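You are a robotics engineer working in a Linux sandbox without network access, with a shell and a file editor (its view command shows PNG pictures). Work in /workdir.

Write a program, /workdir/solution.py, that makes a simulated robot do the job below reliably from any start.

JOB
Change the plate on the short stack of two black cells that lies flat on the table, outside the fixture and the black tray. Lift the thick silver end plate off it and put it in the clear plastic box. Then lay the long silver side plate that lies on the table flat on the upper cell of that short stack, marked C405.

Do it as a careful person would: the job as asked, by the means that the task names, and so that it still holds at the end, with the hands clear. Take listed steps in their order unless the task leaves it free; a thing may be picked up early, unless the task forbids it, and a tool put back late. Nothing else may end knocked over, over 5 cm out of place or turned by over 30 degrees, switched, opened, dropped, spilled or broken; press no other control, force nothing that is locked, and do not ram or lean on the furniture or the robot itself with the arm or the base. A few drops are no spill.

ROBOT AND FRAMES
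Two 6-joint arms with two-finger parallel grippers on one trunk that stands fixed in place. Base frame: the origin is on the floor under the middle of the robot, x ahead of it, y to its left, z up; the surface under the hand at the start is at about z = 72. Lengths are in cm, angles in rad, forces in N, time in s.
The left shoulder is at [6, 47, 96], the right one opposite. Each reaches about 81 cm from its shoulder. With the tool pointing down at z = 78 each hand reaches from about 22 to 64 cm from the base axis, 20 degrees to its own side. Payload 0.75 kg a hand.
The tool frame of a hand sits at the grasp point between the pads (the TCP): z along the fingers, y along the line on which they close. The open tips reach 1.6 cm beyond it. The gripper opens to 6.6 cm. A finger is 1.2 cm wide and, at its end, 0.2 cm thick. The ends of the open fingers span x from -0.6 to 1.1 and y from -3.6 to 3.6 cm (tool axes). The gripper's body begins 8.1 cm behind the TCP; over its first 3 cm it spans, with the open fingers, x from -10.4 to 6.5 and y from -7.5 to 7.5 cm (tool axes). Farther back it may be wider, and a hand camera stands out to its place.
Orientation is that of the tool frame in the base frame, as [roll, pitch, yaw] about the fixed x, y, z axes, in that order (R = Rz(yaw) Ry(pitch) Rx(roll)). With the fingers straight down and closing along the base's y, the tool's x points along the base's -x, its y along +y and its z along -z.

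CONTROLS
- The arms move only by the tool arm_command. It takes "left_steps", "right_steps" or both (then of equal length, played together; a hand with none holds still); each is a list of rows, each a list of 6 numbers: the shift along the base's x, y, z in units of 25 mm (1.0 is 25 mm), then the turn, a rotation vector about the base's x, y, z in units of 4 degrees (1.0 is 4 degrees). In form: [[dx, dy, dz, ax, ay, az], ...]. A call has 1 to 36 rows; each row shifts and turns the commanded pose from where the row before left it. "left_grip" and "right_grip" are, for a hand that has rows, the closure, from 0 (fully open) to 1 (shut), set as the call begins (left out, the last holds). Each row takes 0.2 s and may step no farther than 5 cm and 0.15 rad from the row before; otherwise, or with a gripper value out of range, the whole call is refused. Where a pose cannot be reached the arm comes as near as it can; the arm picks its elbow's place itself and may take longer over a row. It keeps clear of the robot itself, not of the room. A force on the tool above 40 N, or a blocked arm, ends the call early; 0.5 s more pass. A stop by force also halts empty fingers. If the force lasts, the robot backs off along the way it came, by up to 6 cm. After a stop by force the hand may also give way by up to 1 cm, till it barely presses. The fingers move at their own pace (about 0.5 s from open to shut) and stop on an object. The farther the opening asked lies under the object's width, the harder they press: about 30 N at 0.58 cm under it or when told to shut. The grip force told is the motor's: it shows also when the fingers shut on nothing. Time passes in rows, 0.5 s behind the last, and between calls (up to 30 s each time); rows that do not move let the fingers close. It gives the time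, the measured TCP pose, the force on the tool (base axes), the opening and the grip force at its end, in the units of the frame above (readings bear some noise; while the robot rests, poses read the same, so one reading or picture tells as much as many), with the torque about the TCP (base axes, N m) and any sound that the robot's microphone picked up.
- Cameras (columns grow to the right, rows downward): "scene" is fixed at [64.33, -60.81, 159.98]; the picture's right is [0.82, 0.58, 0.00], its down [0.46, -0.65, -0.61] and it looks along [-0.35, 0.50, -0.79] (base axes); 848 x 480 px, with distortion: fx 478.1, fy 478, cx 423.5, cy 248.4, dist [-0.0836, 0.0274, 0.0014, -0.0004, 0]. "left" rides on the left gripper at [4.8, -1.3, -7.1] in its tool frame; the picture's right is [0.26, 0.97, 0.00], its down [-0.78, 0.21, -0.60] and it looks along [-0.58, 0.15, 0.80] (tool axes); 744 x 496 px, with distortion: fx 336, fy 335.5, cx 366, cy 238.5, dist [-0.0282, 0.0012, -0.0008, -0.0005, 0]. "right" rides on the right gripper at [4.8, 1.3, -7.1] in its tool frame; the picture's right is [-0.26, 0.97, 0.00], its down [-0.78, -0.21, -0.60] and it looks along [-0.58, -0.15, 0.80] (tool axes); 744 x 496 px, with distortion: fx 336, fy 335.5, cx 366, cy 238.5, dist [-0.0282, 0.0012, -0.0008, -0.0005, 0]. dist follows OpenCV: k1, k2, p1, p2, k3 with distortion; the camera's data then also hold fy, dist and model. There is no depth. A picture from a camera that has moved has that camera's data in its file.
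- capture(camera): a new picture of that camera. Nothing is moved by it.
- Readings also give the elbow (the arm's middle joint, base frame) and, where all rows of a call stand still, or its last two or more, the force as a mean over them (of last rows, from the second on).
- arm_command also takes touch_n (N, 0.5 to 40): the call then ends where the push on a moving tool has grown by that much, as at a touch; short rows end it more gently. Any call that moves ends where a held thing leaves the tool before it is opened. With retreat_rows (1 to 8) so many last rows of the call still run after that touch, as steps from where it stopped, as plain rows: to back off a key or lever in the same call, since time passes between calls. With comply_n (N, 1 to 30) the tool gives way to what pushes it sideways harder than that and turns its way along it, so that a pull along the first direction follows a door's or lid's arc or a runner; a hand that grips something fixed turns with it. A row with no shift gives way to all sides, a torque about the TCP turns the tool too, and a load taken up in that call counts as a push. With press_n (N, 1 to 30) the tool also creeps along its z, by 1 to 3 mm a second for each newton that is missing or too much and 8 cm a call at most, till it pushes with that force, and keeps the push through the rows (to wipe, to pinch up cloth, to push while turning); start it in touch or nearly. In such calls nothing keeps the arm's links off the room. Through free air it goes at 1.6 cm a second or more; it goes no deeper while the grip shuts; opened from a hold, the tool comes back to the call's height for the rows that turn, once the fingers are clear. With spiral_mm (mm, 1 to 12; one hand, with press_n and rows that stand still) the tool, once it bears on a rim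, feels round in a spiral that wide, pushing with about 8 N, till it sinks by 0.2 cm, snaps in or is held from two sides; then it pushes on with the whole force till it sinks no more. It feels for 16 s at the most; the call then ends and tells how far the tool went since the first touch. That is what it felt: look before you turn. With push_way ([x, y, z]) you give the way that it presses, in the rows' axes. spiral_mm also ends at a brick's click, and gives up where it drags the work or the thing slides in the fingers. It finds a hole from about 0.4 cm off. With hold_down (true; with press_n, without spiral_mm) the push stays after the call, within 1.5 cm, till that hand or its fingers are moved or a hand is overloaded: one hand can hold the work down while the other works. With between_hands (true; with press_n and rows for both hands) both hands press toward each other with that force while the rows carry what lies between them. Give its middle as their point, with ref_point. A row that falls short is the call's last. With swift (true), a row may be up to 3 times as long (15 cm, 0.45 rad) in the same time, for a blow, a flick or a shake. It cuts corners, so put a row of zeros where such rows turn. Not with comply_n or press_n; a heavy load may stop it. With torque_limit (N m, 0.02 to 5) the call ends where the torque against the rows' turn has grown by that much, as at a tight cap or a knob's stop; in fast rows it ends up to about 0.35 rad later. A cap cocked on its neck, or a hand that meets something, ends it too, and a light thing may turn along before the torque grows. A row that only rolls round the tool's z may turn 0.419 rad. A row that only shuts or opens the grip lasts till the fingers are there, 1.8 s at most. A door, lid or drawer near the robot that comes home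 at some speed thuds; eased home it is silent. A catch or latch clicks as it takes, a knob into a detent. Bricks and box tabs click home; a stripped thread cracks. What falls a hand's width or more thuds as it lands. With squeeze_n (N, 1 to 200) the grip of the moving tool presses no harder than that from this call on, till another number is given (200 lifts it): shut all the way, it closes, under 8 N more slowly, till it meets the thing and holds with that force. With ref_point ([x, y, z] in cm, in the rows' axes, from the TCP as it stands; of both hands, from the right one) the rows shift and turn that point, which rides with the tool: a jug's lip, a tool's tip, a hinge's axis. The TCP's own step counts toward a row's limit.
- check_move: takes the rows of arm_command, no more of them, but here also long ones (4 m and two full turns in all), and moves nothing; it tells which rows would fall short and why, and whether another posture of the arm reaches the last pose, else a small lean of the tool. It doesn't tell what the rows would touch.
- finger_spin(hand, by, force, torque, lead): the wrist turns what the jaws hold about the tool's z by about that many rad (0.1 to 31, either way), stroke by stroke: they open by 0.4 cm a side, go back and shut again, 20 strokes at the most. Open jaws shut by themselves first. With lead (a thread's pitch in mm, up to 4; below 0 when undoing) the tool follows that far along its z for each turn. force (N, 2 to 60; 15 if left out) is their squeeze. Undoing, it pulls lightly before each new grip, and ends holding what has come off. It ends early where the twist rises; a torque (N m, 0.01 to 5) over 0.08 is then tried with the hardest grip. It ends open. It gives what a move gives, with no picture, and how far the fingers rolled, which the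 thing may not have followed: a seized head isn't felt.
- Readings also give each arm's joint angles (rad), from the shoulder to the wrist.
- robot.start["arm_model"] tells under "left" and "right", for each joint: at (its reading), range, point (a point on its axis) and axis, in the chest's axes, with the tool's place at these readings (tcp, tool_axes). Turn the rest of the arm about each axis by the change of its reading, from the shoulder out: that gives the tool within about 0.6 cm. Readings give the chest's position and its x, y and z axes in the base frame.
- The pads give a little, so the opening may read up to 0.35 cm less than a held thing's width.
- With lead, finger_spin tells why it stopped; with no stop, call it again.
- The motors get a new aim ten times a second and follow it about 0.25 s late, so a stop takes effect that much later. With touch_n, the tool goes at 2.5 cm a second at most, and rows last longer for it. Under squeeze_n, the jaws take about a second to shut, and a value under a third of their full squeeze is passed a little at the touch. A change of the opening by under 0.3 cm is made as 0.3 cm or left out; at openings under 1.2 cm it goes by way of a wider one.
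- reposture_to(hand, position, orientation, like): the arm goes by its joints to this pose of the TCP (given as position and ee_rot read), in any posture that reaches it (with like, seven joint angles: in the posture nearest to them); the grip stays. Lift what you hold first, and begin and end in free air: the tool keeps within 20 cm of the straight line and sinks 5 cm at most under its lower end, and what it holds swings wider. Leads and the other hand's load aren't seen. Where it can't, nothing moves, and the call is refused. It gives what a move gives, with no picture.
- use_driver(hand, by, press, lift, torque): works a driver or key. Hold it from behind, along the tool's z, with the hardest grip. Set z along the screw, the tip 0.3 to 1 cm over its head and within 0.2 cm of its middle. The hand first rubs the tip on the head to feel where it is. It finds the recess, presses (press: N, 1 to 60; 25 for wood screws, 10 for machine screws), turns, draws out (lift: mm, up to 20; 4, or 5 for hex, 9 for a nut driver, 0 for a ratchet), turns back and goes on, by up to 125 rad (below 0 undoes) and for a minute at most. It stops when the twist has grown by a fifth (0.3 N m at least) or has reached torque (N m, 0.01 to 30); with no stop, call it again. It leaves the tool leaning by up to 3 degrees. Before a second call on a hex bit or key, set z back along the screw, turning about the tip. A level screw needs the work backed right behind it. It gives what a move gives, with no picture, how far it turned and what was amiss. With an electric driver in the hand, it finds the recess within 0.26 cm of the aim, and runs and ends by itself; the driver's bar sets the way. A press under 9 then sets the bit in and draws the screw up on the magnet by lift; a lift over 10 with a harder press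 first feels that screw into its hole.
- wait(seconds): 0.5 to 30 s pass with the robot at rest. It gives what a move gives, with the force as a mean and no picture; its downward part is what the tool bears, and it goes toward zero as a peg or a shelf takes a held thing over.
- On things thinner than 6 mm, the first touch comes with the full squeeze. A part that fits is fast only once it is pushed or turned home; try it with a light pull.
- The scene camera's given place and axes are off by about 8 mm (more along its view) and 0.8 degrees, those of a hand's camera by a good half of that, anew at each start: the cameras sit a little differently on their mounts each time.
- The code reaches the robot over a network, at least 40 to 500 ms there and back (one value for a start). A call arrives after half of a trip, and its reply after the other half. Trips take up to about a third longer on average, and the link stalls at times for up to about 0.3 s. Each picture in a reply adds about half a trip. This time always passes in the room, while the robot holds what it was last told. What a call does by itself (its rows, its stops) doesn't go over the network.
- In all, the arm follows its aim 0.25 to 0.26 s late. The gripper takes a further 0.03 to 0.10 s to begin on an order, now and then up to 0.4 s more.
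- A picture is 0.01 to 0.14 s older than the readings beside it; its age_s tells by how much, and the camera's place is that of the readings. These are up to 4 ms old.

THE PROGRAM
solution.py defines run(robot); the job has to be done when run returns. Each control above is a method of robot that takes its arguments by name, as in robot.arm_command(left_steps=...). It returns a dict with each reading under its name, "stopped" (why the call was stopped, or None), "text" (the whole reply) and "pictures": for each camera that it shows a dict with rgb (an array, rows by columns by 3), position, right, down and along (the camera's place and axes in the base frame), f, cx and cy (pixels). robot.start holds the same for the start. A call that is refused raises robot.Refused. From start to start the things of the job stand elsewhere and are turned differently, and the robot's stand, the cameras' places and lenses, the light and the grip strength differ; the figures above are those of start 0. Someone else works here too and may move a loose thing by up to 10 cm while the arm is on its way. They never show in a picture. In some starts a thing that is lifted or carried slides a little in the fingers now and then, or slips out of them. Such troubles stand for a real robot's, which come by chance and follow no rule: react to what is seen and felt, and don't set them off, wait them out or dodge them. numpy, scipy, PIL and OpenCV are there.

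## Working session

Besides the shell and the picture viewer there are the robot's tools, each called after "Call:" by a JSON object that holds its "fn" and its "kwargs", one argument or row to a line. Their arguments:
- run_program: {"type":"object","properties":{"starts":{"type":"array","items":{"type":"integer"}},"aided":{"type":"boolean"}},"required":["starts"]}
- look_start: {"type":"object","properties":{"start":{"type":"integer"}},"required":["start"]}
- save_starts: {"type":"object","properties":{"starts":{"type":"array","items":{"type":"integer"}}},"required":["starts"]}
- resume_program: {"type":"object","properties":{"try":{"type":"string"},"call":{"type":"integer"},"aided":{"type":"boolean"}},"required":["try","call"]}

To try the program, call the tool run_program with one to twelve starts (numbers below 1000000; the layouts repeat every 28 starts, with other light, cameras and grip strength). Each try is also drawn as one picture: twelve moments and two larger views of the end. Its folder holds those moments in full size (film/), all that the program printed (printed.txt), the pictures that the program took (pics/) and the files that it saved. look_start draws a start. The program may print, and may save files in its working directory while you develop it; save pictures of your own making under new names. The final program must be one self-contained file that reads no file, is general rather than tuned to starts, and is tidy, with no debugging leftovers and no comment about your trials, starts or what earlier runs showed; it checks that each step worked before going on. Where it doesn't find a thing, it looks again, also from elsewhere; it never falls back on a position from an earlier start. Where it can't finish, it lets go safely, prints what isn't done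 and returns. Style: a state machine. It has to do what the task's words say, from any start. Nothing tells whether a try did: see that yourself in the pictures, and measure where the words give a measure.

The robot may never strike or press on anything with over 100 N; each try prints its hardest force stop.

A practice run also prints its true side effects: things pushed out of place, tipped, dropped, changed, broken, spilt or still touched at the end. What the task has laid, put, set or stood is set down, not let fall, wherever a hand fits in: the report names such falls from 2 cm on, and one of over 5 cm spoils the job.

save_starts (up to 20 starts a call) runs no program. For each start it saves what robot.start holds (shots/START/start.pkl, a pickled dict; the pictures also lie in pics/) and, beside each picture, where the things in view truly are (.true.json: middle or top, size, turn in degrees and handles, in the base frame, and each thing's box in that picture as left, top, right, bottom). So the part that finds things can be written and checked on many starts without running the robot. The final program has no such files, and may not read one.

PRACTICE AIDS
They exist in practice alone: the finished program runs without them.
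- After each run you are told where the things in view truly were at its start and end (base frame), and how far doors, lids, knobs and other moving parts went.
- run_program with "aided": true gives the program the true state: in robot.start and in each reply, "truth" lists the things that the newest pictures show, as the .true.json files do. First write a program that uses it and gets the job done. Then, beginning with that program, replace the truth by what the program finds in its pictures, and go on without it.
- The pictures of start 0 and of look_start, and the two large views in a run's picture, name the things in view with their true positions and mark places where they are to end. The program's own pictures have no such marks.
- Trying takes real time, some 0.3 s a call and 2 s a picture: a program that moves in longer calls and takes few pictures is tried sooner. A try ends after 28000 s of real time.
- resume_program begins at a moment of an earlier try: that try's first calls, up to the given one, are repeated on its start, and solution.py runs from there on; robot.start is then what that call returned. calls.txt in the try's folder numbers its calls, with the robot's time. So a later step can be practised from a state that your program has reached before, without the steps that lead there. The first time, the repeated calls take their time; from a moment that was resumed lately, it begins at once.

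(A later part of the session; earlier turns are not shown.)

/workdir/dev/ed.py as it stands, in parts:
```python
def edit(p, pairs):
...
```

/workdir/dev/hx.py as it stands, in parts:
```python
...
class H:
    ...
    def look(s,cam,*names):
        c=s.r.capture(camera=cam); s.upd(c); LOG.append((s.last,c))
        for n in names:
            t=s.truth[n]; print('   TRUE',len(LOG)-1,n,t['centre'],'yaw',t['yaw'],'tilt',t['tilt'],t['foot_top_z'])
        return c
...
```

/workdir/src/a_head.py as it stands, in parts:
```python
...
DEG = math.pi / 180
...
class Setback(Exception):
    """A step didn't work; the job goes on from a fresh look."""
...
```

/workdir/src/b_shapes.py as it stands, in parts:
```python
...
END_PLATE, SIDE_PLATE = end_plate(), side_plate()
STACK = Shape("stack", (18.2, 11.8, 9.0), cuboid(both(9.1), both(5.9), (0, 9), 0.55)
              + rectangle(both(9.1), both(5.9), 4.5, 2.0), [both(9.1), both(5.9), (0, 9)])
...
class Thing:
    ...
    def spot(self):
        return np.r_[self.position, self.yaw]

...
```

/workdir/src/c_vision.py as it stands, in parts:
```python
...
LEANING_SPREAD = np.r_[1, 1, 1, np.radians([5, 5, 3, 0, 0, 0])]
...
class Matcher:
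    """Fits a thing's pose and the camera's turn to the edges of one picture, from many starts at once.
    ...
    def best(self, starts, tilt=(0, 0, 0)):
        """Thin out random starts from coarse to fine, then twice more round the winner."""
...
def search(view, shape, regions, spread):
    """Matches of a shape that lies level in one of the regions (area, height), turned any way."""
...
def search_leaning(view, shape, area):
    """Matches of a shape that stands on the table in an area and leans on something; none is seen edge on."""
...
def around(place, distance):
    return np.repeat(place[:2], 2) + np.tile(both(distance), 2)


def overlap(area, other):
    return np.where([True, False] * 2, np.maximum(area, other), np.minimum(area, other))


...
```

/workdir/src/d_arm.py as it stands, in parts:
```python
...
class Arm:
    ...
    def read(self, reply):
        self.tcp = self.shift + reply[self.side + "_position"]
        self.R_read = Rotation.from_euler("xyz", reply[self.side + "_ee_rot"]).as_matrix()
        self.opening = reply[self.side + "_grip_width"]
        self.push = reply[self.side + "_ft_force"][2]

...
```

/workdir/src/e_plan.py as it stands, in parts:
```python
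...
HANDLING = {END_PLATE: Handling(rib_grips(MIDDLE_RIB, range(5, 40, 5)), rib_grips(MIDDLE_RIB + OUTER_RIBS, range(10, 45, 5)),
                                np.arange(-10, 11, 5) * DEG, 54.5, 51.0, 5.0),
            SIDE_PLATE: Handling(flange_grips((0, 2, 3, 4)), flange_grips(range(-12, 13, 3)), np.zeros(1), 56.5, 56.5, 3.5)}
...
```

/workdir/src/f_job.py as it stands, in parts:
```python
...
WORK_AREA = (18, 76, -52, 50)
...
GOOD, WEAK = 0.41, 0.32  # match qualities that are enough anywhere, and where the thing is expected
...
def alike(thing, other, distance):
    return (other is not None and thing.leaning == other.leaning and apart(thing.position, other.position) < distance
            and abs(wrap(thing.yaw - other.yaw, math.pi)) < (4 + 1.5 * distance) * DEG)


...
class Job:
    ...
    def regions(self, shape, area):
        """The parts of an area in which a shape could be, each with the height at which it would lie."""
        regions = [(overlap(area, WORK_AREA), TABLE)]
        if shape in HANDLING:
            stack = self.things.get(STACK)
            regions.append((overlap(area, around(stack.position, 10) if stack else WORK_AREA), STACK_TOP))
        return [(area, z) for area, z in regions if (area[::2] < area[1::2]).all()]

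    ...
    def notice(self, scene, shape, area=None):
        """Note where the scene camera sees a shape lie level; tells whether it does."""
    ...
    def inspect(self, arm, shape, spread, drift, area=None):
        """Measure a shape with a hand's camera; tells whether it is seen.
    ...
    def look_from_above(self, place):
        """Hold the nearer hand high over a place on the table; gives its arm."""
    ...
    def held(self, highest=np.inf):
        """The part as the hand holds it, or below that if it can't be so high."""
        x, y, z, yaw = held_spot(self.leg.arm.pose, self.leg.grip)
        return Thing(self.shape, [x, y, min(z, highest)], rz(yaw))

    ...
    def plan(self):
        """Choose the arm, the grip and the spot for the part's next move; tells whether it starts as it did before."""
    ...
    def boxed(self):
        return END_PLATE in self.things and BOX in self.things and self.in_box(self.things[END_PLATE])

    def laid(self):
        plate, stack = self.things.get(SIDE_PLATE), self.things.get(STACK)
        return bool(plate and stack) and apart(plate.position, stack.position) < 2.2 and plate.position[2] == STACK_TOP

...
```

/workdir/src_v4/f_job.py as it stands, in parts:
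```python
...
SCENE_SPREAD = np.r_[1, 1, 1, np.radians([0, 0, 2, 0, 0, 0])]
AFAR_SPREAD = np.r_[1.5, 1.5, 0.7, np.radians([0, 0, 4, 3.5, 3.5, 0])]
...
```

```bash
cd /workdir; cat src/f_job.py; cat dev/diag.py; cat dev/ed.py
```

```text
# ---------------------------------------------------------------- the job

STACK_TOP = TABLE + STACK.size[2]
BOX_FLOOR = TABLE + 0.4
BUTTON_TOP = TABLE + 8
WORK_AREA = (18, 76, -52, 50)
CONSOLE_AREA = (30, 75, 25, 62)
LOOKOUTS = {END_PLATE: (50, -3), STACK: (54, -3), BOX: (40, -26), SIDE_PLATE: (46, 22)}  # where a search begins
GOOD, WEAK = 0.41, 0.32  # match qualities that are enough anywhere, and where the thing is expected
ATTEMPTS = 10


def spots_on(thing, rows):
    """Rows of (x, y, z, yaw, cost) in a thing's frame, as spots in the base frame."""
    rows = np.array(rows)
    return np.c_[thing.world(rows[:, :3]), rows[:, 3] + thing.yaw, rows[:, 4]]


def apart(a, b):
    """The distance between two places, seen from above."""
    return length(a[..., :2] - b[..., :2])


def alike(thing, other, distance):
    return (other is not None and thing.leaning == other.leaning and apart(thing.position, other.position) < distance
            and abs(wrap(thing.yaw - other.yaw, math.pi)) < (4 + 1.5 * distance) * DEG)


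def along_sight(camera, point, z):
    """The point at a height that a camera sees in the same direction as the given one."""
    ray = point - camera.position
    return point + ray * (z - point[2]) / ray[2]


class Job:
    """The state machine. Each state is a method that returns the next one."""

    def __init__(self, robot):
        self.robot = robot
        self.arms = [Arm(robot, "left"), Arm(robot, "right")]
        self.things = {}  # by shape, in the frame in which the scene camera sees them
        self.button = None
        self.shape = self.leg = self.launch = self.stops = self.fallen = None
        self.rounds = 0
        self.failures = []  # the state and the leg of each setback

    def run(self):
        state = self.survey
        while state:
            try:
                state = state()
            except Setback as setback:
                print(f"Setback: {setback}.")
                self.failures.append((state, self.leg))
                state = self.recover if len(self.failures) <= ATTEMPTS + 2 else self.give_up

    # ---- seeing

    def scene_view(self):
        view = View(self.robot.capture(camera="scene")["pictures"]["scene"])
        return view.without([body for arm in self.arms for body in arm.bodies()], 4)

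    def hand_view(self, arm):
        view = View(self.robot.capture(camera=arm.side)["pictures"][arm.side], arm.tcp)
        view.camera.position += arm.shift
        view.camera = view.camera.turned(arm.R @ arm.R_read.T)
        return view.without(arm.fingers(), 14)

    def regions(self, shape, area):
        """The parts of an area in which a shape could be, each with the height at which it would lie."""
        regions = [(overlap(area, WORK_AREA), TABLE)]
        if shape in HANDLING:
            stack = self.things.get(STACK)
            regions.append((overlap(area, around(stack.position, 10) if stack else WORK_AREA), STACK_TOP))
        return [(area, z) for area, z in regions if (area[::2] < area[1::2]).all()]

    def level(self, thing):
        """The height of what a thing lies on."""
        if thing.shape in (STACK, BOX):
            return TABLE
        if thing.position[2] > (TABLE + STACK_TOP) / 2:
            return STACK_TOP
        return BOX_FLOOR if BOX in self.things and self.in_box(thing) else TABLE

    def match(self, view, shape, spread, area=None):
        """Where a view shows a shape: at its last known place, unless it fits clearly better elsewhere."""
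        known, eye = self.things.get(shape), view.camera.position
        others = [thing for other, thing in self.things.items() if other not in (shape, BOX) and not (
            other is STACK and known and length(thing.middle - eye) > length(known.middle - eye) - 3)]
        view = view.without([thing.world(thing.shape.corners) for thing in others], 2)
        if shape is STACK and known:  # it has too few edges to be sought anew without need
            match = Matcher(view, known, spread / 4).best(600)
            if match.quality > WEAK or match.share < 0.6:
                return match if match.quality > GOOD and match.share > 0.6 else None
        area = around(known.position, 13) if area is None else area
        matches = [Matcher(view, known, LEANING_SPREAD if known.leaning else spread).best(3000)] if known else []
        matches += search(view, shape, self.regions(shape, area), spread)
        if spread is AFAR_SPREAD and shape in HANDLING and self.failures:
            matches += [m._replace(quality=0.9 * m.quality) for m in search_leaning(view, shape, area)]
        matches = [m for m in matches if Rotation.from_matrix(m.turn).magnitude() < 11 * DEG]
        match = max(matches, key=lambda m: m.evidence * (1.25 if alike(m.thing, known, 3) else 1), default=None)
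        return match if match and match.quality > (WEAK if alike(match.thing, known, 4.5) else GOOD) else None

    def notice(self, scene, shape, area=None):
        """Note where the scene camera sees a shape lie level; tells whether it does."""
        if shape in self.things and self.things[shape].leaning:
            return False
        match = self.match(scene, shape, SCENE_SPREAD, area)
        if match:
            position = along_sight(scene.camera, match.thing.position, self.level(match.thing))
            self.things[shape] = Thing(shape, position, rz(match.thing.yaw))
        return bool(match)

    def inspect(self, arm, shape, spread, drift, area=None):
        """Measure a shape with a hand's camera; tells whether it is seen.

        Up to `drift`, a difference from its known place is put down to the arm's readings, which are corrected.
        """
        match = self.match(self.hand_view(arm), shape, spread, area)
        if not match:
            return False
        seen, thing = match.thing, self.things.get(shape)
        if seen.leaning:
            self.things[shape] = seen
            return True
        if not alike(seen, thing, drift):
            thing = Thing(shape, np.r_[seen.position[:2], self.level(seen)], rz(seen.yaw))
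        turn = rz(wrap(thing.yaw - seen.yaw, math.pi))
        if not arm.correct(thing.position + turn @ (arm.tcp - seen.position), turn @ match.turn @ arm.R):
            return False
        self.things[shape] = thing
        return True

    def look_from_above(self, place):
        """Hold the nearer hand high over a place on the table; gives its arm."""
        arm = self.arms[int(place[1] < -2)]
        span = place - arm.shoulder[:2]
        bearing = math.atan2(span[1], span[0])
        x, y, _ = arm.shoulder + max(length(span) - 19, 26) * unit(bearing)
        self.travel(arm, arm.within_reach(np.array([x, y, TABLE + 27, bearing, -12 * DEG, 0]), 53))
        return arm

    def look_for(self, shape):
        """Search for a shape with the hands' cameras: round its last known place, then round its part of the table."""
        middles = [thing.position[:2] for thing in self.things.values() if thing.shape is shape] + [LOOKOUTS[shape]]
        ring = 13 * unit(len(self.failures) + np.array([3, 2, 4, 1, 5, 0]) * math.pi / 3)[:, :2]
        for place in [middle + offset for middle in middles for offset in [np.zeros(2), *ring]]:
            if self.inspect(self.look_from_above(place), shape, AFAR_SPREAD, 0, around(place, 18)):
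                return
        raise Setback(f"the {shape.name} isn't to be seen")

    def find(self, scene, shape):
        """Locate a shape if it is new or has just been handled; otherwise only see whether it has been moved."""
        known, plate = shape in self.things, self.things.get(END_PLATE)
        if known and (self.notice(scene, shape) or shape is not self.shape):
            return
        beneath = shape is STACK and plate.position[2] == STACK_TOP
        if not self.notice(scene, shape, around(plate.position, 3) if beneath else WORK_AREA):
            self.look_for(shape)
            self.notice(scene, shape)

    def check_load(self, scene):
        """Correct the arm's readings and the grip by where the scene camera sees the held part."""
        arm, grip = self.leg[:2]
        match = Matcher(scene, self.held(), CARRIED_SPREAD).best(4000)
        if match.quality > WEAK:
            tips = along_sight(scene.camera, match.thing.world(grip[:3]), arm.pose[2])
            arm.correct(arm.tcp + tips - arm.pose[:3], arm.R)
            self.leg = self.leg._replace(grip=grip._replace(heading=arm.pose[3] - match.thing.yaw))

    def held(self, highest=np.inf):
        """The part as the hand holds it, or below that if it can't be so high."""
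        x, y, z, yaw = held_spot(self.leg.arm.pose, self.leg.grip)
        return Thing(self.shape, [x, y, min(z, highest)], rz(yaw))

    # ---- moving

    def room(self, arm, load=None):
        """An arm's surroundings, for the empty hand or with a shape as its load."""
        obstacles = [TABLE_TOP, PLATFORM, TRUNK, Block((13, -28 * arm.outward, 200), (9, 20))]
        obstacles += [obstacle_of(thing) for shape, thing in self.things.items() if shape is not load]
        if STACK in self.things:  # the fixture and its hoses stand behind the stack
            middle = self.things[STACK].position
            obstacles += [Block(middle + [51, -23, 130], (30, 40)), Block(middle + [44, -42, 7], (30, 40))]
        if self.button is not None:  # the console, and its row of controls
            obstacles += [Block(self.button + [2.5, 11, -2.5], (8.5, 19)), Block(self.button + [0, 11, 1.5], (4, 15))]
        return Room(arm, obstacles, HANDLING[load].reach if load else FREE_REACH)

    def park(self, arm):
        rest = np.r_[arm.shift + [13, 24 * arm.outward, TABLE + 32], -75 * DEG * arm.outward, 0, 0]
        if length(arm.pose[:3] - rest[:3]) > 5:
            self.go(arm, rest, 3)

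    def go(self, arm, pose, tolerance):
        stops = self.room(arm).route(arm.pose, pose)
        if stops is None:
            raise Setback(f"the {arm.side} arm has no clear way")
        for stop in stops[:-1]:
            arm.move(stop, 2)
        arm.move(pose, tolerance)

    def travel(self, arm, pose):
        """Move an empty hand, with the other one out of the way."""
        for other in self.arms:
            if other is not arm:
                self.park(other)
        self.go(arm, pose, 1.5)

    def let_go(self, arm):
        arm.grip(arm.opening + 1.4)
        arm.follow(raised(arm.pose, 3), 3.5)
        arm.grip(FULL_OPENING)

    # ---- choosing

    def destinations(self):
        """Where the part is to end, and where on the table it may be set down on the way, to be taken anew."""
        stack, shifts = self.things[STACK], (-1.0, -0.5, 0, 0.5, 1.0)
        if self.shape is END_PLATE:
            goals = spots_on(self.things[BOX], [[x, 0, BOX_FLOOR - TABLE, yaw, (x / 3) ** 2]
                                                for x, yaw in grid(range(-2, 3), (0, math.pi))])
        else:
            goals = spots_on(stack, [[x, y, STACK.size[2], yaw * DEG + half, (yaw / 15) ** 2 + x * x + y * y]
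                                     for x, y, yaw, half in grid(shifts, shifts, range(-40, 41, 5), (0, math.pi))])
        stages = grid(range(30, 59, 4), range(-8, 33, 4), [TABLE], np.arange(0, 360, 15) * DEG, [3])
        rooms = self.rooms()
        goals = rooms[0].resting(self.shape, goals)
        return np.r_[goals, onward(rooms, self.shape, stages, goals)]

    def rooms(self):
        return [self.room(arm, self.shape) for arm in self.arms]

    def options(self):
        """The legs that could come next."""
        part, rooms = self.things[self.shape], self.rooms()
        spots = self.destinations()
        if part.leaning:
            return legs(rooms, part, onward(rooms, self.shape, downhill(part), spots), False)
        options = legs(rooms, part, spots, True)
        if self.shape is END_PLATE:
            options += legs(rooms, part, onward(rooms, self.shape, slides(part.spot, 6.5) + [0, 0, 0, 0, 1], spots), False)
        return options

    def plan(self):
        """Choose the arm, the grip and the spot for the part's next move; tells whether it starts as it did before."""
        def cost(leg):
            return leg.cost - same_start(leg, self.leg) + 0.7 * sum(same_start(leg, failed) for _, failed in self.failures)

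        for leg in sorted(self.options(), key=cost)[:25]:
            room, grip = self.room(leg.arm, self.shape), leg.grip
            if not leg.carried or room.carry_route(self.shape, grip, room.launch(self.shape, grip, leg.pick), leg.spot):
                kept, self.leg = same_start(leg, self.leg), leg
                return kept
        raise Setback(f"there is no safe way to move the {self.shape.name}")

    def reroute(self, first):
        """Choose the spot for the part in the hand, and the stops on the way there from a pose."""
        leg, room, spots = self.leg, self.room(self.leg.arm, self.shape), self.destinations()
        change = apart(spots, leg.spot) / 15 + abs(wrap(spots[:, 3] - leg.spot[3])) / 2
        costs = room.place_costs(spots, leg.grip)[:, 0] + change
        for i in np.argsort(costs)[:min(12, np.isfinite(costs).sum())]:
            self.leg, self.stops = leg._replace(spot=spots[i]), room.carry_route(self.shape, leg.grip, first, spots[i])
            if self.stops:
                return
        raise Setback(f"there is no clear way for the {self.shape.name}")

    def viewpoint(self, arm, thing, heading):
        """A pose, with about this heading, from which the hand's camera sees all of a thing."""
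        farther, turn, lean = grid((0, 4, 8, 14), np.arange(-60, 61, 15) * DEG, np.arange(0, 41, 10) * DEG).T
        poses = np.c_[np.zeros((len(lean), 3)), heading + turn, lean, 0 * lean]
        distance = 10 + 0.9 * thing.shape.size[0] + farther
        poses[:, :3] = thing.position - np.einsum("nij,nj->ni", orientation(poses), LENS + distance[:, None] * SIGHT - TIP)
        room = self.room(arm)
        cost = room.pose_cost(poses, FREE_REACH - 1.5) + 16 * np.maximum(1 - room.hand_gap(poses) / 7, 0) ** 2
        return poses[np.argmin(cost + farther / 15 + turn ** 2 + 2 * lean ** 2)]

    # ---- what is done

    def in_box(self, thing):
        inside = self.things[BOX].local(thing.position)
        return abs(inside[0]) < 10 and abs(inside[1]) < 7 and inside[2] < 3

    def boxed(self):
        return END_PLATE in self.things and BOX in self.things and self.in_box(self.things[END_PLATE])

    def laid(self):
        plate, stack = self.things.get(SIDE_PLATE), self.things.get(STACK)
        return bool(plate and stack) and apart(plate.position, stack.position) < 2.2 and plate.position[2] == STACK_TOP

    # ---- states

    def survey(self):
        """With both hands out of the way, find the things of the job and the console beside them."""
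        for arm in self.arms:
            self.park(arm)
        scene = self.scene_view()
        for shape in (END_PLATE, STACK, BOX, SIDE_PLATE):
            self.find(scene, shape)
        if self.button is None:
            self.button = red_button(scene, CONSOLE_AREA, BUTTON_TOP)
        if self.button is None:
            self.button = red_button(self.hand_view(self.look_from_above((52, 44))), CONSOLE_AREA, BUTTON_TOP)
        return self.choose

    def choose(self):
        """Take on the next part; one that has fallen is set down anew wherever it has landed."""
        self.shape = self.fallen or (END_PLATE if not self.boxed() else SIDE_PLATE if not self.laid() else None)
        if self.shape is None:
            return self.finish
        self.leg = self.fallen = None
        self.plan()
        return self.approach

    def approach(self):
        """Look at the part from a little way off, with the hand that is to take it."""
        self.rounds += 1
        if self.rounds > 3 * ATTEMPTS:
            return self.give_up
        for _ in range(4):
            arm, part = self.leg.arm, self.things[self.shape]
            self.travel(arm, self.viewpoint(arm, part, self.leg.pick[3]))
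            self.notice(self.scene_view(), self.shape)
            if alike(part, self.things[self.shape], 3) and not self.inspect(arm, self.shape, AFAR_SPREAD, 4.5):
                raise Setback(f"the {self.shape.name} isn't where it was")
            self.plan()
            if self.leg.arm is arm and alike(part, self.things[self.shape], 3):
                return self.hover
        raise Setback(f"the {self.shape.name} can't be approached")

    def hover(self):
        """Hold the fingers over the grip, and correct their place by close looks."""
        arm = self.leg.arm
        for _ in range(4):
            part = self.things[self.shape]
            self.go(arm, self.room(arm).over(self.leg.pick, 4.5, part.normal), 0.6)
            way = part.position - arm.tcp
            if not self.inspect(arm, self.shape, CLOSE_SPREAD, 3.5):
                raise Setback(f"the {self.shape.name} isn't under the hand")
            kept = self.plan()
            if self.leg.arm is not arm or not alike(part, self.things[self.shape], 3):
                return self.approach
            if kept and length(self.things[self.shape].position - arm.tcp - way) < 1.2:
                return self.grasp
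        raise Setback(f"the hand doesn't settle over the {self.shape.name}")

    def grasp(self):
        (arm, grip, pick), part = self.leg[:3], self.things[self.shape]
        arm.grip(grip.width + 3)
        arm.move(raised(pick, 2.8, part.normal), 0.25)
        above = arm.lower(pick, part.normal)
        if above > 1.1:
            raise Setback("the fingers landed on something")
        arm.grip(0)
        if not max(EMPTY, grip.width - 0.4) < arm.opening < grip.width + 0.4:
            raise Setback(f"the fingers missed the {self.shape.name}")
        self.leg = self.leg._replace(grip=grip._replace(z=grip.z + above))
        if not part.leaning:
            self.things[self.shape] = self.held()
        if self.notice(self.scene_view(), self.shape) and not alike(self.things[self.shape], self.held(), 2.5):
            raise Setback(f"the fingers hold the {self.shape.name} in the wrong place")
        arm.loaded = True
        if not self.leg.carried:
            return self.flatten if part.leaning else self.draw
        self.launch = self.room(arm, self.shape).launch(self.shape, self.leg.grip, np.r_[arm.pose[:3], pick[3:]])
        self.reroute(self.launch)
        return self.lift

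    def flatten(self):
        """Draw a leaning part off its support and lay it on the table."""
        arm, place = self.leg.arm, hand_pose(self.leg.spot, self.leg.grip)
        arm.follow(np.r_[place[:2], arm.pose[2:]], 1.5)
        arm.follow(raised(place, 1.5))
        arm.lower(place)
        return self.release

    def draw(self):
        """Shift a part that lies out of reach for lifting to where it can be lifted."""
        arm, place = self.leg.arm, hand_pose(self.leg.spot, self.leg.grip)
        arm.follow(raised(place, 1.5))
        if not arm.is_at(place, 1):
            arm.follow(place)
        return self.release

    def lift(self):
        self.leg.arm.take_up(3)
        self.leg.arm.follow(self.launch, HANDLING[self.shape].slack - 3)
        return self.carry

    def carry(self):
        for stop in self.stops:
            self.leg.arm.move(stop, 1.2)
            if apart(stop, self.stops[-1]) < 6:
                return self.aim

    def aim(self):
        """From over the spot, see where the part and the things round it really are."""
        arm, scene = self.leg.arm, self.scene_view()
        self.check_load(scene)
        self.things[self.shape] = self.held()
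        self.notice(scene, BOX if self.shape is END_PLATE else STACK)
        self.reroute(arm.pose)
        return self.set_down if apart(arm.pose, self.stops[-1]) < 10 else self.carry

    def set_down(self):
        arm, place = self.leg.arm, hand_pose(self.leg.spot, self.leg.grip)
        for stop in self.stops:
            arm.move(stop, 0.5)
        if arm.lower(place) > 1.8 + 0.5 * min(3, sum(state == self.set_down for state, _ in self.failures)):
            arm.follow(raised(arm.pose, 3), HANDLING[self.shape].slack)
            raise Setback(f"the {self.shape.name} met something on the way down")
        return self.release

    def release(self):
        self.things[self.shape] = self.held(self.leg.spot[2])
        self.let_go(self.leg.arm)
        return self.survey

    def recover(self):
        """Go on with a part that has left its place; otherwise let go and begin again from a fresh look."""
        state, patient = self.failures[-1][0], len(self.failures) < ATTEMPTS
        for arm in self.arms:
            if arm.loaded and patient and state in (self.lift, self.carry, self.aim, self.set_down):
                return self.lift if state == self.lift else self.aim
            if arm.loaded:
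                arm.lower(np.r_[arm.pose[:2], TABLE, arm.pose[3:]])
            if arm.closure == 1:
                self.things[self.shape] = self.held(STACK_TOP)
                if self.held().position[2] > self.leg.spot[2] + 1.5:
                    self.fallen = self.shape
            if arm.closure > 0:
                self.let_go(arm)
        return self.survey if patient else self.give_up

    def finish(self):
        for arm in self.arms:
            self.park(arm)
        print("Done: the end plate is in the box and the side plate lies on the stack.")

    def give_up(self):
        for arm in self.arms:
            with contextlib.suppress(Setback):
                if arm.closure > 0:
                    self.let_go(arm)
                self.park(arm)
        if not self.boxed():
            print("Not done: the end plate isn't in the box.")
        if not self.laid():
            print("Not done: the side plate isn't laid on the stack.")


def run(robot):
    Job(robot).run()


# ======== diagnostics (development only)
import pickle, time, traceback
np.set_printoptions(suppress=True, precision=2, linewidth=200)
LOG = []; TRUE = {}; CUR = {}
def truth_things(tl):
    T = {}
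    for t in tl or []:
        if 'foot_top_z' not in t or 'yaw' not in t: continue
        p = np.array([*t['centre'][:2], t['foot_top_z'][0]]); R = rz(np.radians(t['yaw'])); th = None
        if t['name'] == 'end plate': th = Thing(END_PLATE, p, R)
        if t['name'] == 'side plate': th = Thing(SIDE_PLATE, p, R)
        if t['name'] == 'reject box': th = Thing(BOX, p, R)
        if t['name'] == 'battery cell' and 77.5 < t['centre'][2] < 80 and abs(t['centre'][1]) < 15 and t['centre'][0] < 64 and t.get('tilt', 0) < 20: th = Thing(STACK, [p[0], p[1] - 0.2, 72], R)
        if th: th.raw = t; T[th.shape] = th
    return T
class Spy:
    def __init__(s, r): s.r = r; s.start = r.start; s.Refused = r.Refused; s.t = 0; s.n = 0; s.pics = 0; TRUE.update(truth_things(r.start.get('truth')))
    def arm_command(s, **k):
        r = s.r.arm_command(**k); s.t = r['t']; s.n += 1
        if r['stopped']: print('   STOP', s.n, r['stopped'][:90])
        extra = [l for l in r['text'].split('\n') if 'sound' in l.lower() or 'heard' in l.lower()]
        if extra: print('   SOUND', s.n, extra)
        side = 'left' if 'left_steps' in k else 'right'
        LOG.append(('cmd', side, np.sum(k[side + '_steps'], 0), len(k[side + '_steps']), {a: b for a, b in r.items() if a.startswith(side) or a in ('t', 'stopped')}, np.array(k[side + '_steps'])))
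        return r
    def capture(s, camera):
        r = s.r.capture(camera=camera); s.n += 1; s.pics += 1; TRUE.update(truth_things(r.get('truth')))
        job = CUR['job']; pic = dict(r['pictures'][camera]); pic['rgb'] = cv2.imencode('.png', pic['rgb'])[1]
        LOG.append(('pic', camera, pic, r.get('truth'), [(a.tcp, a.R_read, a.twist, a.opening, a.shift) for a in job.arms], CUR.get('state'),
                    {sh.name: (t.position.copy(), t.yaw) for sh, t in job.things.items()}, job.leg and tuple(job.leg.grip), job.shape and job.shape.name))
        return r
def terr(th):
    tr = TRUE.get(th.shape)
    if tr is None: return f'at {th.position.round(1)} {th.yaw / DEG:.0f}'
    return f'err {(th.position - tr.position).round(1)} {wrap(th.yaw - tr.yaw, math.pi) / DEG:.0f}' + (f' LEAN {math.acos(th.normal[2]) / DEG:.0f}' if th.leaning else '') + (f' true tilt {tr.raw.get("tilt")}' if tr.raw.get('tilt') else '')
def ps(p): return f'{p[:3].round(1)} {(np.r_[wrap(p[3]), p[4:]] / DEG).round()}'
def wrapm(cls, name, before=None, after=None):
    f = getattr(cls, name)
    def g(self, *a, **k):
        if before: before(self, *a, **k)
        r = f(self, *a, **k)
        if after: after(self, r, *a, **k)
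        return r
    setattr(cls, name, g)
PEEK = False
for _n in ('survey', 'choose', 'approach', 'hover', 'grasp', 'draw', 'flatten', 'lift', 'carry', 'aim', 'set_down', 'recover', 'finish', 'give_up'):
    def _b(self, _n=_n):
        CUR['state'] = _n; print(f'[{_n}] call {self.robot.n} t {self.robot.t:.0f}')
        if PEEK and _n in ('lift', 'draw', 'aim'):
            self.robot.capture(self.leg.arm.side)
    wrapm(Job, _n, _b)
_Mbest = Matcher.best
def _best(self, *a):
    m = _Mbest(self, *a); CUR.setdefault('q', []).append(m.quality); return m
Matcher.best = _best
def _match(self, m, view, shape, *a):
    print(f'    #{self.robot.pics} {shape.name}', f'q{m.quality:.2f} s{m.share:.2f} {terr(m.thing)}' if m else f'NONE q{max(CUR["q"], default=0):.2f}'); CUR['q'] = []
wrapm(Job, 'match', lambda *a: CUR.update(q=[]), _match)
def _plan(self, r):
    l = self.leg; pl = hand_pose(l.spot, l.grip)
    if not r: print(f'    plan {l.arm.side} c{l.cost:.1f} {"carry" if l.carried else "draw"} grip {np.array(l.grip[:2]).round(1)} pick {ps(l.pick)} place {ps(pl)} reach {l.arm.posture(np.array([l.pick, pl])).reach.round(1)}')
wrapm(Job, 'plan', None, _plan)
wrapm(Job, 'reroute', None, lambda self, r, f: print('    route', [ps(s) for s in self.stops[-1:]], len(self.stops), 'from', ps(f), 'R %.1f' % self.leg.arm.posture(f).reach))
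wrapm(Arm, 'correct', None, lambda self, r, *a: print('    shift', self.shift.round(1), 'twist', (cv2.Rodrigues(self.twist)[0].ravel() / DEG).round(1), '' if r else 'REJECTED'))
wrapm(Job, 'check_load', lambda *a: CUR.update(q=[]), lambda self, r, s: print('    load q%.2f' % CUR['q'][-1], terr(self.held())))
def _low(self, r, pose, *a):
    e = self.pose - pose; e[3] = wrap(e[3]); print(f'    lowered: off {e[:3].round(1)} {(e[3:] / DEG).round(1)}')
wrapm(Arm, 'lower', None, _low)
wrapm(Arm, 'grip', None, lambda self, r, o: o == 0 and print('    shut', self.opening))
import io, contextlib
def run(robot):
    spy = CUR['spy'] = Spy(robot); job = CUR['job'] = Job(spy); t0 = time.process_time(); out = io.StringIO()
    with contextlib.redirect_stdout(out):
        try: job.run()
        except Exception: print('CRASH', traceback.format_exc())
    open('diag.txt', 'w').write(out.getvalue())
    print('\n'.join(l[:110] for l in out.getvalue().split('\n') if l.startswith(('Setback', 'Done', 'Not', 'CRASH', '   STOP', '   SOUND')))[-700:])
    print('calls', spy.n, 'pics', spy.pics, 't', spy.t, 'cpu %.0f' % (time.process_time() - t0), 'legs', out.getvalue().count('[grasp]'))
    pickle.dump((robot.start['arm_model'], {k: v for k, v in robot.start.items() if k not in ('pictures',)}, LOG), open('log.pkl', 'wb'))
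def edit(p, pairs):
    p='/workdir/'+p; s=open(p).read()
    for a,b in pairs:
        if isinstance(a,tuple):
            i=s.index(a[0]); j=s.index(a[1],i) if a[1] else len(s); s=s[:i]+b+s[j:]
        else:
            assert s.count(a)==1,(p,a,s.count(a)); s=s.replace(a,b)
    open(p,'w').write(s)
```

```bash
cd /workdir; cp -r src src_v5; grep -h "^    #" runs/02[0-7]*/diag.txt runs/01[6-9]*/diag.txt | awk '{print $2, $3, $4, $5}' | grep -v NONE | sort | awk '{k=$1" "$2; if ($1=="stack"||$1=="box") {k=$1; q=substr($2,2); s=substr($3,2)} else {q=substr($3,2); s=substr($4,2)}; print k, q, s}' | python3 -c "
import sys,collections,numpy as np
d=collections.defaultdict(list)
for l in sys.stdin:
    p=l.split(); d[' '.join(p[:-2])].append((float(p[-2]),float(p[-1])))
for k,v in d.items():
    v=np.array(v); print(k,len(v),np.percentile(v[:,0],[0,5,25,50,75,100]).round(2),np.percentile(v[:,1],[0,5,25,50]).round(2))
"; ls runs | tail -20; cat runs/027_start5/diag.txt | head -80
```

```text
box 102 [0.43 0.43 0.52 0.54 0.6  0.74] [0.55 0.74 0.88 0.94]
end plate 195 [0.34 0.41 0.47 0.52 0.56 0.64] [0.4  0.4  0.56 0.81]
side plate 339 [0.34 0.4  0.49 0.59 0.65 0.75] [0.4  0.4  0.48 0.98]
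stack 90 [0.4  0.44 0.5  0.61 0.68 0.78] [0.4  0.54 0.7  0.86]
014_start0
015_start1
016_start1
017_start1
018_start1
019_start1
020_start1
023_start0
023_start1
023_start2
023_start5
024_start2
024_start3
024_start5
024_start6
024_start7
024_start8
025_start2
026_start2
027_start5
[survey] call 0 t 0
    #1 end plate NONE q0.33
    #2 end plate NONE q0.28
    #3 end plate NONE q0.25
    #4 end plate NONE q0.23
    #5 end plate q0.56 s1.00 err [-0.4 -1.  -0.9] 1
    shift [0.  0.  0.5] twist [ 1.3 -0.1  0.3] 
    #5 end plate NONE q0.24
    #5 stack q0.50 s1.00 err [-0.1 -0.2  0.1] -0
    #5 box q0.54 s0.88 err [0.6 1.1 1.8] -0
    #5 side plate NONE q0.35
    #6 side plate NONE q0.33
    #7 side plate q0.65 s0.40 err [-26.9  -2.7  -0.4] -59 true tilt 47
    shift [0.  0.  0.4] twist [-3.1 -1.1 -0.7] 
    #7 side plate NONE q0.21
[choose] call 30 t 727
    plan left c3.4 carry grip [-0.4 -5.3] pick [35.8  7.1 72.2] [-59.  -0.   0.] place [37.  13.2 72.2] [15.  0.  0.] reach [51.3 45.6]
[approach] call 30 t 727
    #9 side plate NONE q0.21
    #10 side plate NONE q0.19
Setback: the side plate isn't where it was.
[recover] call 34 t 734
[survey] call 34 t 734
    #11 end plate NONE q0.24
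    #11 stack q0.50 s1.00 err [-0.1 -0.3 -0. ] -0
    #11 box q0.53 s0.88 err [0.6 1.  1.6] -0
    #11 side plate NONE q0.22
    #11 side plate NONE q0.35
    #12 side plate NONE q0.31
    #13 side plate q0.46 s0.54 err [-41.3   3.2   5.2] -86 LEAN 18 true tilt 47
[choose] call 45 t 758
Setback: there is no safe way to move the side plate.
[recover] call 45 t 758
[survey] call 45 t 758
    #14 end plate NONE q0.25
    #14 stack q0.49 s1.00 err [-0.1 -0.3 -0. ] 0
    #14 box q0.54 s0.88 err [0.6 1.1 1.7] -0
    #15 side plate NONE q0.35
    #16 side plate NONE q0.38
    #17 side plate NONE q0.28
    #18 side plate q0.36 s0.61 err [-38.9   4.9   5.1] -90 LEAN 23 true tilt 47
[choose] call 60 t 793
Setback: there is no safe way to move the side plate.
[recover] call 60 t 793
[survey] call 60 t 793
    #19 end plate NONE q0.24
    #19 stack q0.49 s1.00 err [-0.1 -0.3  0. ] 0
    #19 box q0.53 s0.89 err [0.6 1.  1.7] -0
    #20 side plate NONE q0.48
    #21 side plate q0.36 s0.61 err [-38.3   7.6   3.5] -87 LEAN 33 true tilt 47
[choose] call 69 t 814
    plan left c6.6 draw grip [11.6 -5.3] pick [24.4 24.5 82.6] [-95.   8.  11.] place [32.6 21.  72.2] [-87.  40.   0.] reach [26.8 30.8]
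[approach] call 69 t 814
    #23 side plate NONE q0.32
Setback: the side plate isn't where it was.
[recover] call 73 t 824
[survey] call 73 t 824
    #24 end plate NONE q0.24
    #24 stack q0.49 s1.00 err [-0.1 -0.3  0. ] 0
    #24 box q0.54 s0.88 err [0.6 1.  1.6] -0
    #25 side plate q0.35 s1.00 err [-38.6   5.2   4.3] -84 LEAN 35 true tilt 47
[choose] call 79 t 837
Setback: there is no safe way to move the side plate.
[recover] call 79 t 837
[survey] call 79 t 837
    #26 end plate NONE q0.24
    #26 stack q0.49 s1.00 err [-0.1 -0.3 -0. ] -0
    #26 box q0.53 s0.88 err [0.6 1.1 1.7] 0
    #27 side plate NONE q0.48
    #28 side plate NONE q0.36
    #29 side plate NONE q0.39
    #30 side plate q0.49 s0.40 err [-66.2  -6.6   1.9] 75 LEAN 18 true tilt 47
[choose] call 95 t 873
Setback: there is no safe way to move the side plate.
[recover] call 95 t 873
[survey] call 95 t 873
    #31 end plate NONE q0.24
    #31 stack q0.50 s1.00 err [-0.1 -0.3  0. ] 0
    #31 box q0.54 s0.88 err [0.6 1.1 1.7] -0
    #32 side plate q0.44 s0.40 err [-83.4  -6.7   6.3] 58 LEAN 23 true tilt 47grep: runs/01[6-9]*/diag.txt: No such file or directory
```

```bash
cd /workdir; cat > /tmp/e1.py <<'EOF'
exec(open('/workdir/dev/ed.py').read())
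edit('src/f_job.py',[
("WORK_AREA = (18, 76, -52, 50)\n", "WORK_AREA = (22, 76, -52, 50)\nLOOKOUT_AREA = (34, 62, -40, 36)\n"),
("GOOD, WEAK = 0.41, 0.32  # match qualities that are enough anywhere, and where the thing is expected\n",
 "WEAK, GOOD, SURE = 0.32, 0.41, 0.53  # match qualities\n"),
("        self.shape = self.leg = self.launch = self.stops = self.fallen = None\n        self.rounds = 0\n",
 "        self.shape = self.leg = self.launch = self.stops = None\n        self.rounds = self.retakes = 0\n"),
(("        if shape is STACK and known:  # it has too few", "    def notice("),
'''        if shape is STACK and known:
            unmoved = Matcher(view, known, spread / 4).best(600)
            if unmoved.quality > SURE or unmoved.share < 0.6:
                return unmoved if unmoved.share > 0.6 else None
        area = around(known.position, 13) if area is None else area
        matches = [Matcher(view, known, LEANING_SPREAD if known.leaning else spread).best(3000)] if known else []
        matches += search(view, shape, self.regions(shape, area), spread)
        if spread is AFAR_SPREAD and shape in HANDLING:
            matches += search_leaning(view, shape, overlap(area, WORK_AREA))
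        if shape is STACK and known:  # it has few edges, so it counts as moved only where it fits clearly better
            matches = [m for m in matches if m.quality > max(SURE, unmoved.quality + 0.05)] or [unmoved]
        return best_of(matches, known, WEAK if spread is SCENE_SPREAD and shape is not STACK else GOOD)

'''),
("def along_sight(", '''def best_of(matches, known, enough):
    """The most convincing match, if any. Near the known place a quality of `enough` will do; elsewhere it takes more."""
    def expected(match):
        return alike(match.thing, known, 4.5)

    def weight(match):
        return match.evidence * (1.25 if alike(match.thing, known, 3) else 0.9 if match.thing.leaning else 1)

    matches = [m for m in matches if Rotation.from_matrix(m.turn).magnitude() < 11 * DEG and (expected(m) or m.share > 0.5)]
    match = max(matches, key=weight, default=None)
    return match if match and match.quality > (enough if expected(match) else GOOD) else None


def along_sight('''),
(("        for place in [middle + offset for middle", "        raise Setback(f\"the {shape.name} isn't to be seen\")"),
'''        for place in [middle + offset for middle in middles for offset in [np.zeros(2), *ring]]:
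            place = np.clip(place, LOOKOUT_AREA[::2], LOOKOUT_AREA[1::2])
            with contextlib.suppress(Setback):
                if self.inspect(self.look_from_above(place), shape, AFAR_SPREAD, 0, around(place, 18)):
                    return
'''),
(("        self.shape = self.fallen or", "        self.plan()\n        return self.approach"),
'''        if self.retakes:
            self.retakes -= 1
        else:
            self.shape = END_PLATE if not self.boxed() else SIDE_PLATE if not self.laid() else None
        if self.shape is None:
            return self.finish
        self.leg = None
'''),
("self.held(), 2.5):", "self.held(), 3.5):"),
("                    self.fallen = self.shape\n", "                    self.retakes = 3\n"),
("        self.things[self.shape] = self.held(self.leg.spot[2])\n", "        self.things[self.shape] = self.held(self.leg.spot[2])\n        self.retakes = 0\n"),
])
EOF
python3 /tmp/e1.py && ./build.sh; cat dev/l1.py; cat dev/rp.py
```

```text
1484 solution.py
exec(open('/workdir/dev/rp.py').read())
ims=[]
for run,sh in (('024_start2',END_PLATE),('023_start5',SIDE_PLATE),('013_start1',END_PLATE)):
    n=0
    for p in pics(run):
        t=p['T'].get(sh)
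        if p['cam']=='scene' or t is None or t.raw['tilt']<15 or n>=5: continue
        n+=1; v=view_of(p); th={SH[k]:Thing(SH[k],x[0],rz(x[1])) for k,x in p['things'].items()}
        t0=time.time(); ms=search_leaning(v,sh,around(np.array(t.raw['centre'])+[5,3,0],18)); t1=time.time()-t0
        m=max(ms,key=lambda m:m.evidence,default=Match(t,0,0,0))
        lv=max(search(v,sh,[(around(np.array(t.raw['centre']),13),TABLE)],AFAR_SPREAD),key=lambda m:m.evidence,default=None)
        print(run,p['n'],p['cam'],p['state'],'q%.2f s%.2f'%(m.quality,m.share),'err',(m.thing.middle-t.raw['centre']).round(1),'tilt %.0f/%.0f'%(math.acos(m.thing.normal[2])/DEG,t.raw['tilt']),'%.0fs'%t1,'| level',lv and 'q%.2f s%.2f'%(lv.quality,lv.share),flush=True)
        ims.append(cv2.resize(draw(v,[(m.thing,v.camera,(0,255,0))]),None,fx=0.55,fy=0.55,interpolation=cv2.INTER_AREA))
while len(ims)%3: ims.append(ims[0]*0)
cv2.imwrite('/workdir/tmp_a.png',np.vstack([np.hstack(ims[i:i+3]) for i in range(0,len(ims),3)]))
import sys,json,time,pickle,glob; sys.path.insert(0,'/workdir')
for f in sorted(glob.glob('/workdir/src/*.py')): exec(compile(open(f).read(),f,'exec'))
from mont import mont
np.set_printoptions(suppress=True,precision=2,linewidth=220)
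_s=open('/workdir/dev/diag.py').read(); exec(_s[_s.index('def truth_things'):_s.index('class Spy')])
class Fake:
    def __init__(s,start): s.start=start
def load(run):
    _,start,L=pickle.load(open(glob.glob(f'/workdir/runs/{run}*/log.pkl')[0] if '/' not in run else run,'rb')); return start,L
def pics(run):
    start,L=load(run); out=[]; T=truth_things(start.get('truth'))
    for e in L:
        if e[0]!='pic': continue
        _,cam,pic,truth,arms,state,things,shift,shape=e[:9]
        pic=dict(pic); T=dict(T); T.update(truth_things(truth))
        A=[Arm(Fake(start),s) for s in('left','right')]
        for a,x in zip(A,arms): a.tcp,a.R_read,a.twist,a.opening=x[:4]; a.shift=x[4] if len(x)>4 else np.zeros(3); a.shoulder=a.shoulder+a.shift
        out.append(dict(cam=cam,pic=pic,T=T,arms=A,state=state,things=things,grip=shift,shape=shape,arm=A[cam=='right'],n=len(out)+1,run=run))
    return out
def picture(p):
    pic=dict(p['pic']); pic['rgb']=cv2.imdecode(pic['rgb'],1); return pic
def view_of(p,twist=True,margin=14):
    pic=picture(p)
    if p['cam']=='scene': return View(pic).without([b for a in p['arms'] for b in a.bodies()],4)
    a=p['arm']; v=View(pic,a.tcp); v.camera.position+=a.shift
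    if not twist: a.twist=np.eye(3)
    v.camera=v.camera.turned(a.R@a.R_read.T); return v.without(a.fingers(),margin)
def draw(view,items,scale=1):
    im=view.rgb[...,::-1].copy(); im[view.free==0]=im[view.free==0]//4*3+np.array([50,0,0],np.uint8)
    im=cv2.resize(im,None,fx=scale,fy=scale,interpolation=cv2.INTER_CUBIC)
    for th,cam,col in items:
        P,_=seen_edges(th,cam)
        for u in cam.project(th.world(P)):
            if abs(u).max()<5000: cv2.circle(im,tuple(np.round((u+0.5)*scale-0.5).astype(int)),1,col,-1)
    return im
SH={s.name:s for s in(END_PLATE,SIDE_PLATE,BOX,STACK)}
def cmds(run,a=0,b=999):
    start,L=load(run); A={s:Arm(Fake(start),s) for s in('left','right')}
    for i,e in enumerate(L):
        if e[0]=='cmd' and a<=i+1<=b:
            s=e[1]; r=e[4]; arm=A[s]; arm.read(r); p=arm.pose; P=arm.posture(p)
            print(i+1,s[0],e[3],'d',e[2][:3]*2.5,'p',p[:3],(p[3:]/DEG).round(0),'reach %.1f bend %.0f'%(P.reach,P.wrist_bend/DEG),'F',r[s+'_ft_force'],'w',r[s+'_grip_width'],(r['stopped'] or '')[:22])
```

```bash
cd /workdir; cat > /tmp/e1.py <<'EOF'
exec(open('/workdir/dev/ed.py').read())
edit('src/a_head.py',[('''fresh look."""
''','''fresh look."""


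class NoWay(Setback):
    """No clear way was found for a hand; it hasn't moved."""
''')])
edit('src/f_job.py',[("            with contextlib.suppress(Setback):\n                if self.inspect(","            with contextlib.suppress(NoWay):\n                if self.inspect("),
('raise Setback(f"the {arm.side} arm has no clear way")','raise NoWay(f"the {arm.side} arm has no clear way")')])
EOF
python3 /tmp/e1.py && ./build.sh
```

```text
1488 solution.py
```

Call:
{"fn": "resume_program", "kwargs": {
  "try": "023_start5",
  "call": 305,
  "aided": true
}}

```text
start 5: the program ran to its end; ended at 873 s after 95 calls; force stops 0; side effects: none; picture: runs/028_start5/film.png
truly, at the start (base frame, cm): end plate middle [59.8, -3.0, 82.0], turned -90.0 degrees; reject box middle [34.8, -26.6, 80.1], turned -89.0 degrees; side plate middle [37.8, 24.3, 72.8], turned -103.0 degrees; battery cell middle [58.0, -2.8, 78.7], turned 0.0 degrees
truly, at the end (base frame, cm): end plate middle [35.7, -25.7, 73.4], turned -89.0 degrees; reject box middle [34.8, -26.6, 80.1], turned -89.0 degrees; side plate middle [57.8, -2.7, 81.8], turned 166.0 degrees; battery cell middle [58.0, -2.9, 78.7], turned 0.0 degrees
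truly, parts that move: red stop button slides from 0 (shut) to 8 (open) mm: 0 at the start, 0 to 0 on the way, 0 at the end; rear clamp switch turns from 0 (shut) to 90 (open) degrees: 0 at the start, 0 to 0 on the way, 0 at the end; side clamp switch turns from 0 (shut) to 90 (open) degrees: 0 at the start, 0 to 0 on the way, 0 at the end; blue reset button slides from 0 (shut) to 4 (open) mm: -0 at the start, -0 to -0 on the way, -0 at the end; console power switch turns from 0 (shut) to 90 (open) degrees: 90 at the start, 90 to 90 on the way, 90 at the end; front clamp switch turns from 0 (shut) to 90 (open) degrees: 0 at the start, 0 to 0 on the way, 0 at the end; tall yellow clamp slides from 0 (shut) to 20 (open) mm: 0 at the start, 0 to 0 on the way, 0 at the end; short yellow clamp slides from 0 (shut) to 20 (open) mm: 0 at the start, 0 to 0 on the way, 0 at the end
Setback: the fingers missed the side plate.
Done: the end plate is in the box and the side plate lies on the stack.
calls 95 pics 19 t 872.3 cpu 57 legs 2
```

```bash
cd /workdir; cat runs/028_start5/diag.txt
```

```text
[survey] call 0 t 0
    #1 end plate NONE q0.33
    #2 end plate NONE q0.29
    #3 end plate NONE q0.63
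    #4 end plate NONE q0.22
    #5 end plate q0.53 s1.00 err [-0.4 -1.1 -0.9] 1
    shift [0.  0.  0.5] twist [ 1.4 -0.1  0.3] 
    #5 end plate NONE q0.24
    #5 stack q0.49 s1.00 err [-0.1 -0.2  0.1] -0
    #5 box q0.52 s0.88 err [0.6 1.1 1.8] -0
    #5 side plate NONE q0.35
    #6 side plate q0.55 s0.56 err [-0.8 -1.4  2.1] -4 LEAN 45 true tilt 47
[choose] call 27 t 732
    plan left c5.2 draw grip [11.6  5.3] pick [45.3  3.2 77.8] [  7.  11. -46.] place [44.1  7.4 72.2] [-4. 15.  0.] reach [45.7 51.6]
[approach] call 27 t 732
    #9 side plate q0.55 s1.00 err [ 1.2 -0.9  3.7] -4 LEAN 45 true tilt 47
[hover] call 31 t 739
    #10 side plate q0.55 s0.80 err [ 0.2 -1.9  3.1] -4 LEAN 46 true tilt 47
    #11 side plate q0.55 s0.85 err [ 0.2 -2.2  3.2] -5 LEAN 46 true tilt 47
[grasp] call 37 t 756
    lowered: off [-0.1 -1.5 -1.4] [-0.  -0.3  0.1]
    shut 0.0
Setback: the fingers missed the side plate.
[recover] call 48 t 772
[survey] call 51 t 778
    #12 end plate NONE q0.24
    #12 stack q0.78 s0.65 err [-0.1 -0.3 -0.1] 0
    #12 box q0.52 s0.88 err [0.6 1.1 1.8] -0
    #12 side plate q0.59 s1.00 err [-0.3 -0.6 -0. ] 0
[choose] call 55 t 787
    plan left c2.4 carry grip [-1.6  5.3] pick [56.  13.5 72.2] [ 0. 45.  0.] place [56.7  2.6 81.2] [-10.  45.   0.] reach [49.5 55.5]
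[approach] call 55 t 787
    #13 side plate q0.59 s1.00 err [-0.3 -0.6 -0.1] 0
    #14 side plate q0.50 s1.00 err [ 0.4 -0.2 -0.9] -4
    shift [-1.  -1.5  0.9] twist [ 1.2  0.9 -4.8] 
[hover] call 59 t 796
    #15 side plate q0.56 s0.40 err [-0.1 -1.7  0.5] -1
    shift [-1.3 -0.4  0.4] twist [-0.2  1.6 -5.8] 
    #16 side plate q0.58 s0.40 err [-0.3 -0.5 -0. ] 0
    shift [-1.4 -0.4  0.4] twist [-0.3  1.5 -6. ] 
[grasp] call 66 t 813
    lowered: off [ 1.1 -0.8  0.6] [ 2.1  2.  -2.7]
    shut 0.15
    #17 side plate q0.57 s0.53 err [-0.4 -0.6 -0.2] -0
    route ['[56.2  2.8 87.8] [-10.  45.   0.]'] 2 from [56.3 15.8 76.3] [ 0. 45.  0.] R 48.1
[lift] call 76 t 826
[carry] call 78 t 831
[aim] call 80 t 837
    shift [-2.2  0.7  0.4] twist [-0.3  1.5 -6. ] 
    load q0.65 err [-0.2 -0.1  1.2] -0 true tilt 2
    #18 stack NONE q0.58
    route ['[56.   3.1 87.8] [-13.  45.   0.]'] 2 from [55.4  4.4 89.1] [-9. 46. -1.] R 55.2
[set_down] call 81 t 837
    lowered: off [0.2 0.  0.6] [ 0.5  0.3 -0.3]
[survey] call 91 t 856
    #19 end plate NONE q0.25
    #19 stack NONE q0.57
    #19 box q0.52 s0.88 err [0.6 1.1 1.8] 0
    #19 side plate q0.63 s1.00 err [-0.2 -0.6 -0.2] 0
[choose] call 95 t 872
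[finish] call 95 t 872
Done: the end plate is in the box and the side plate lies on the stack.
```

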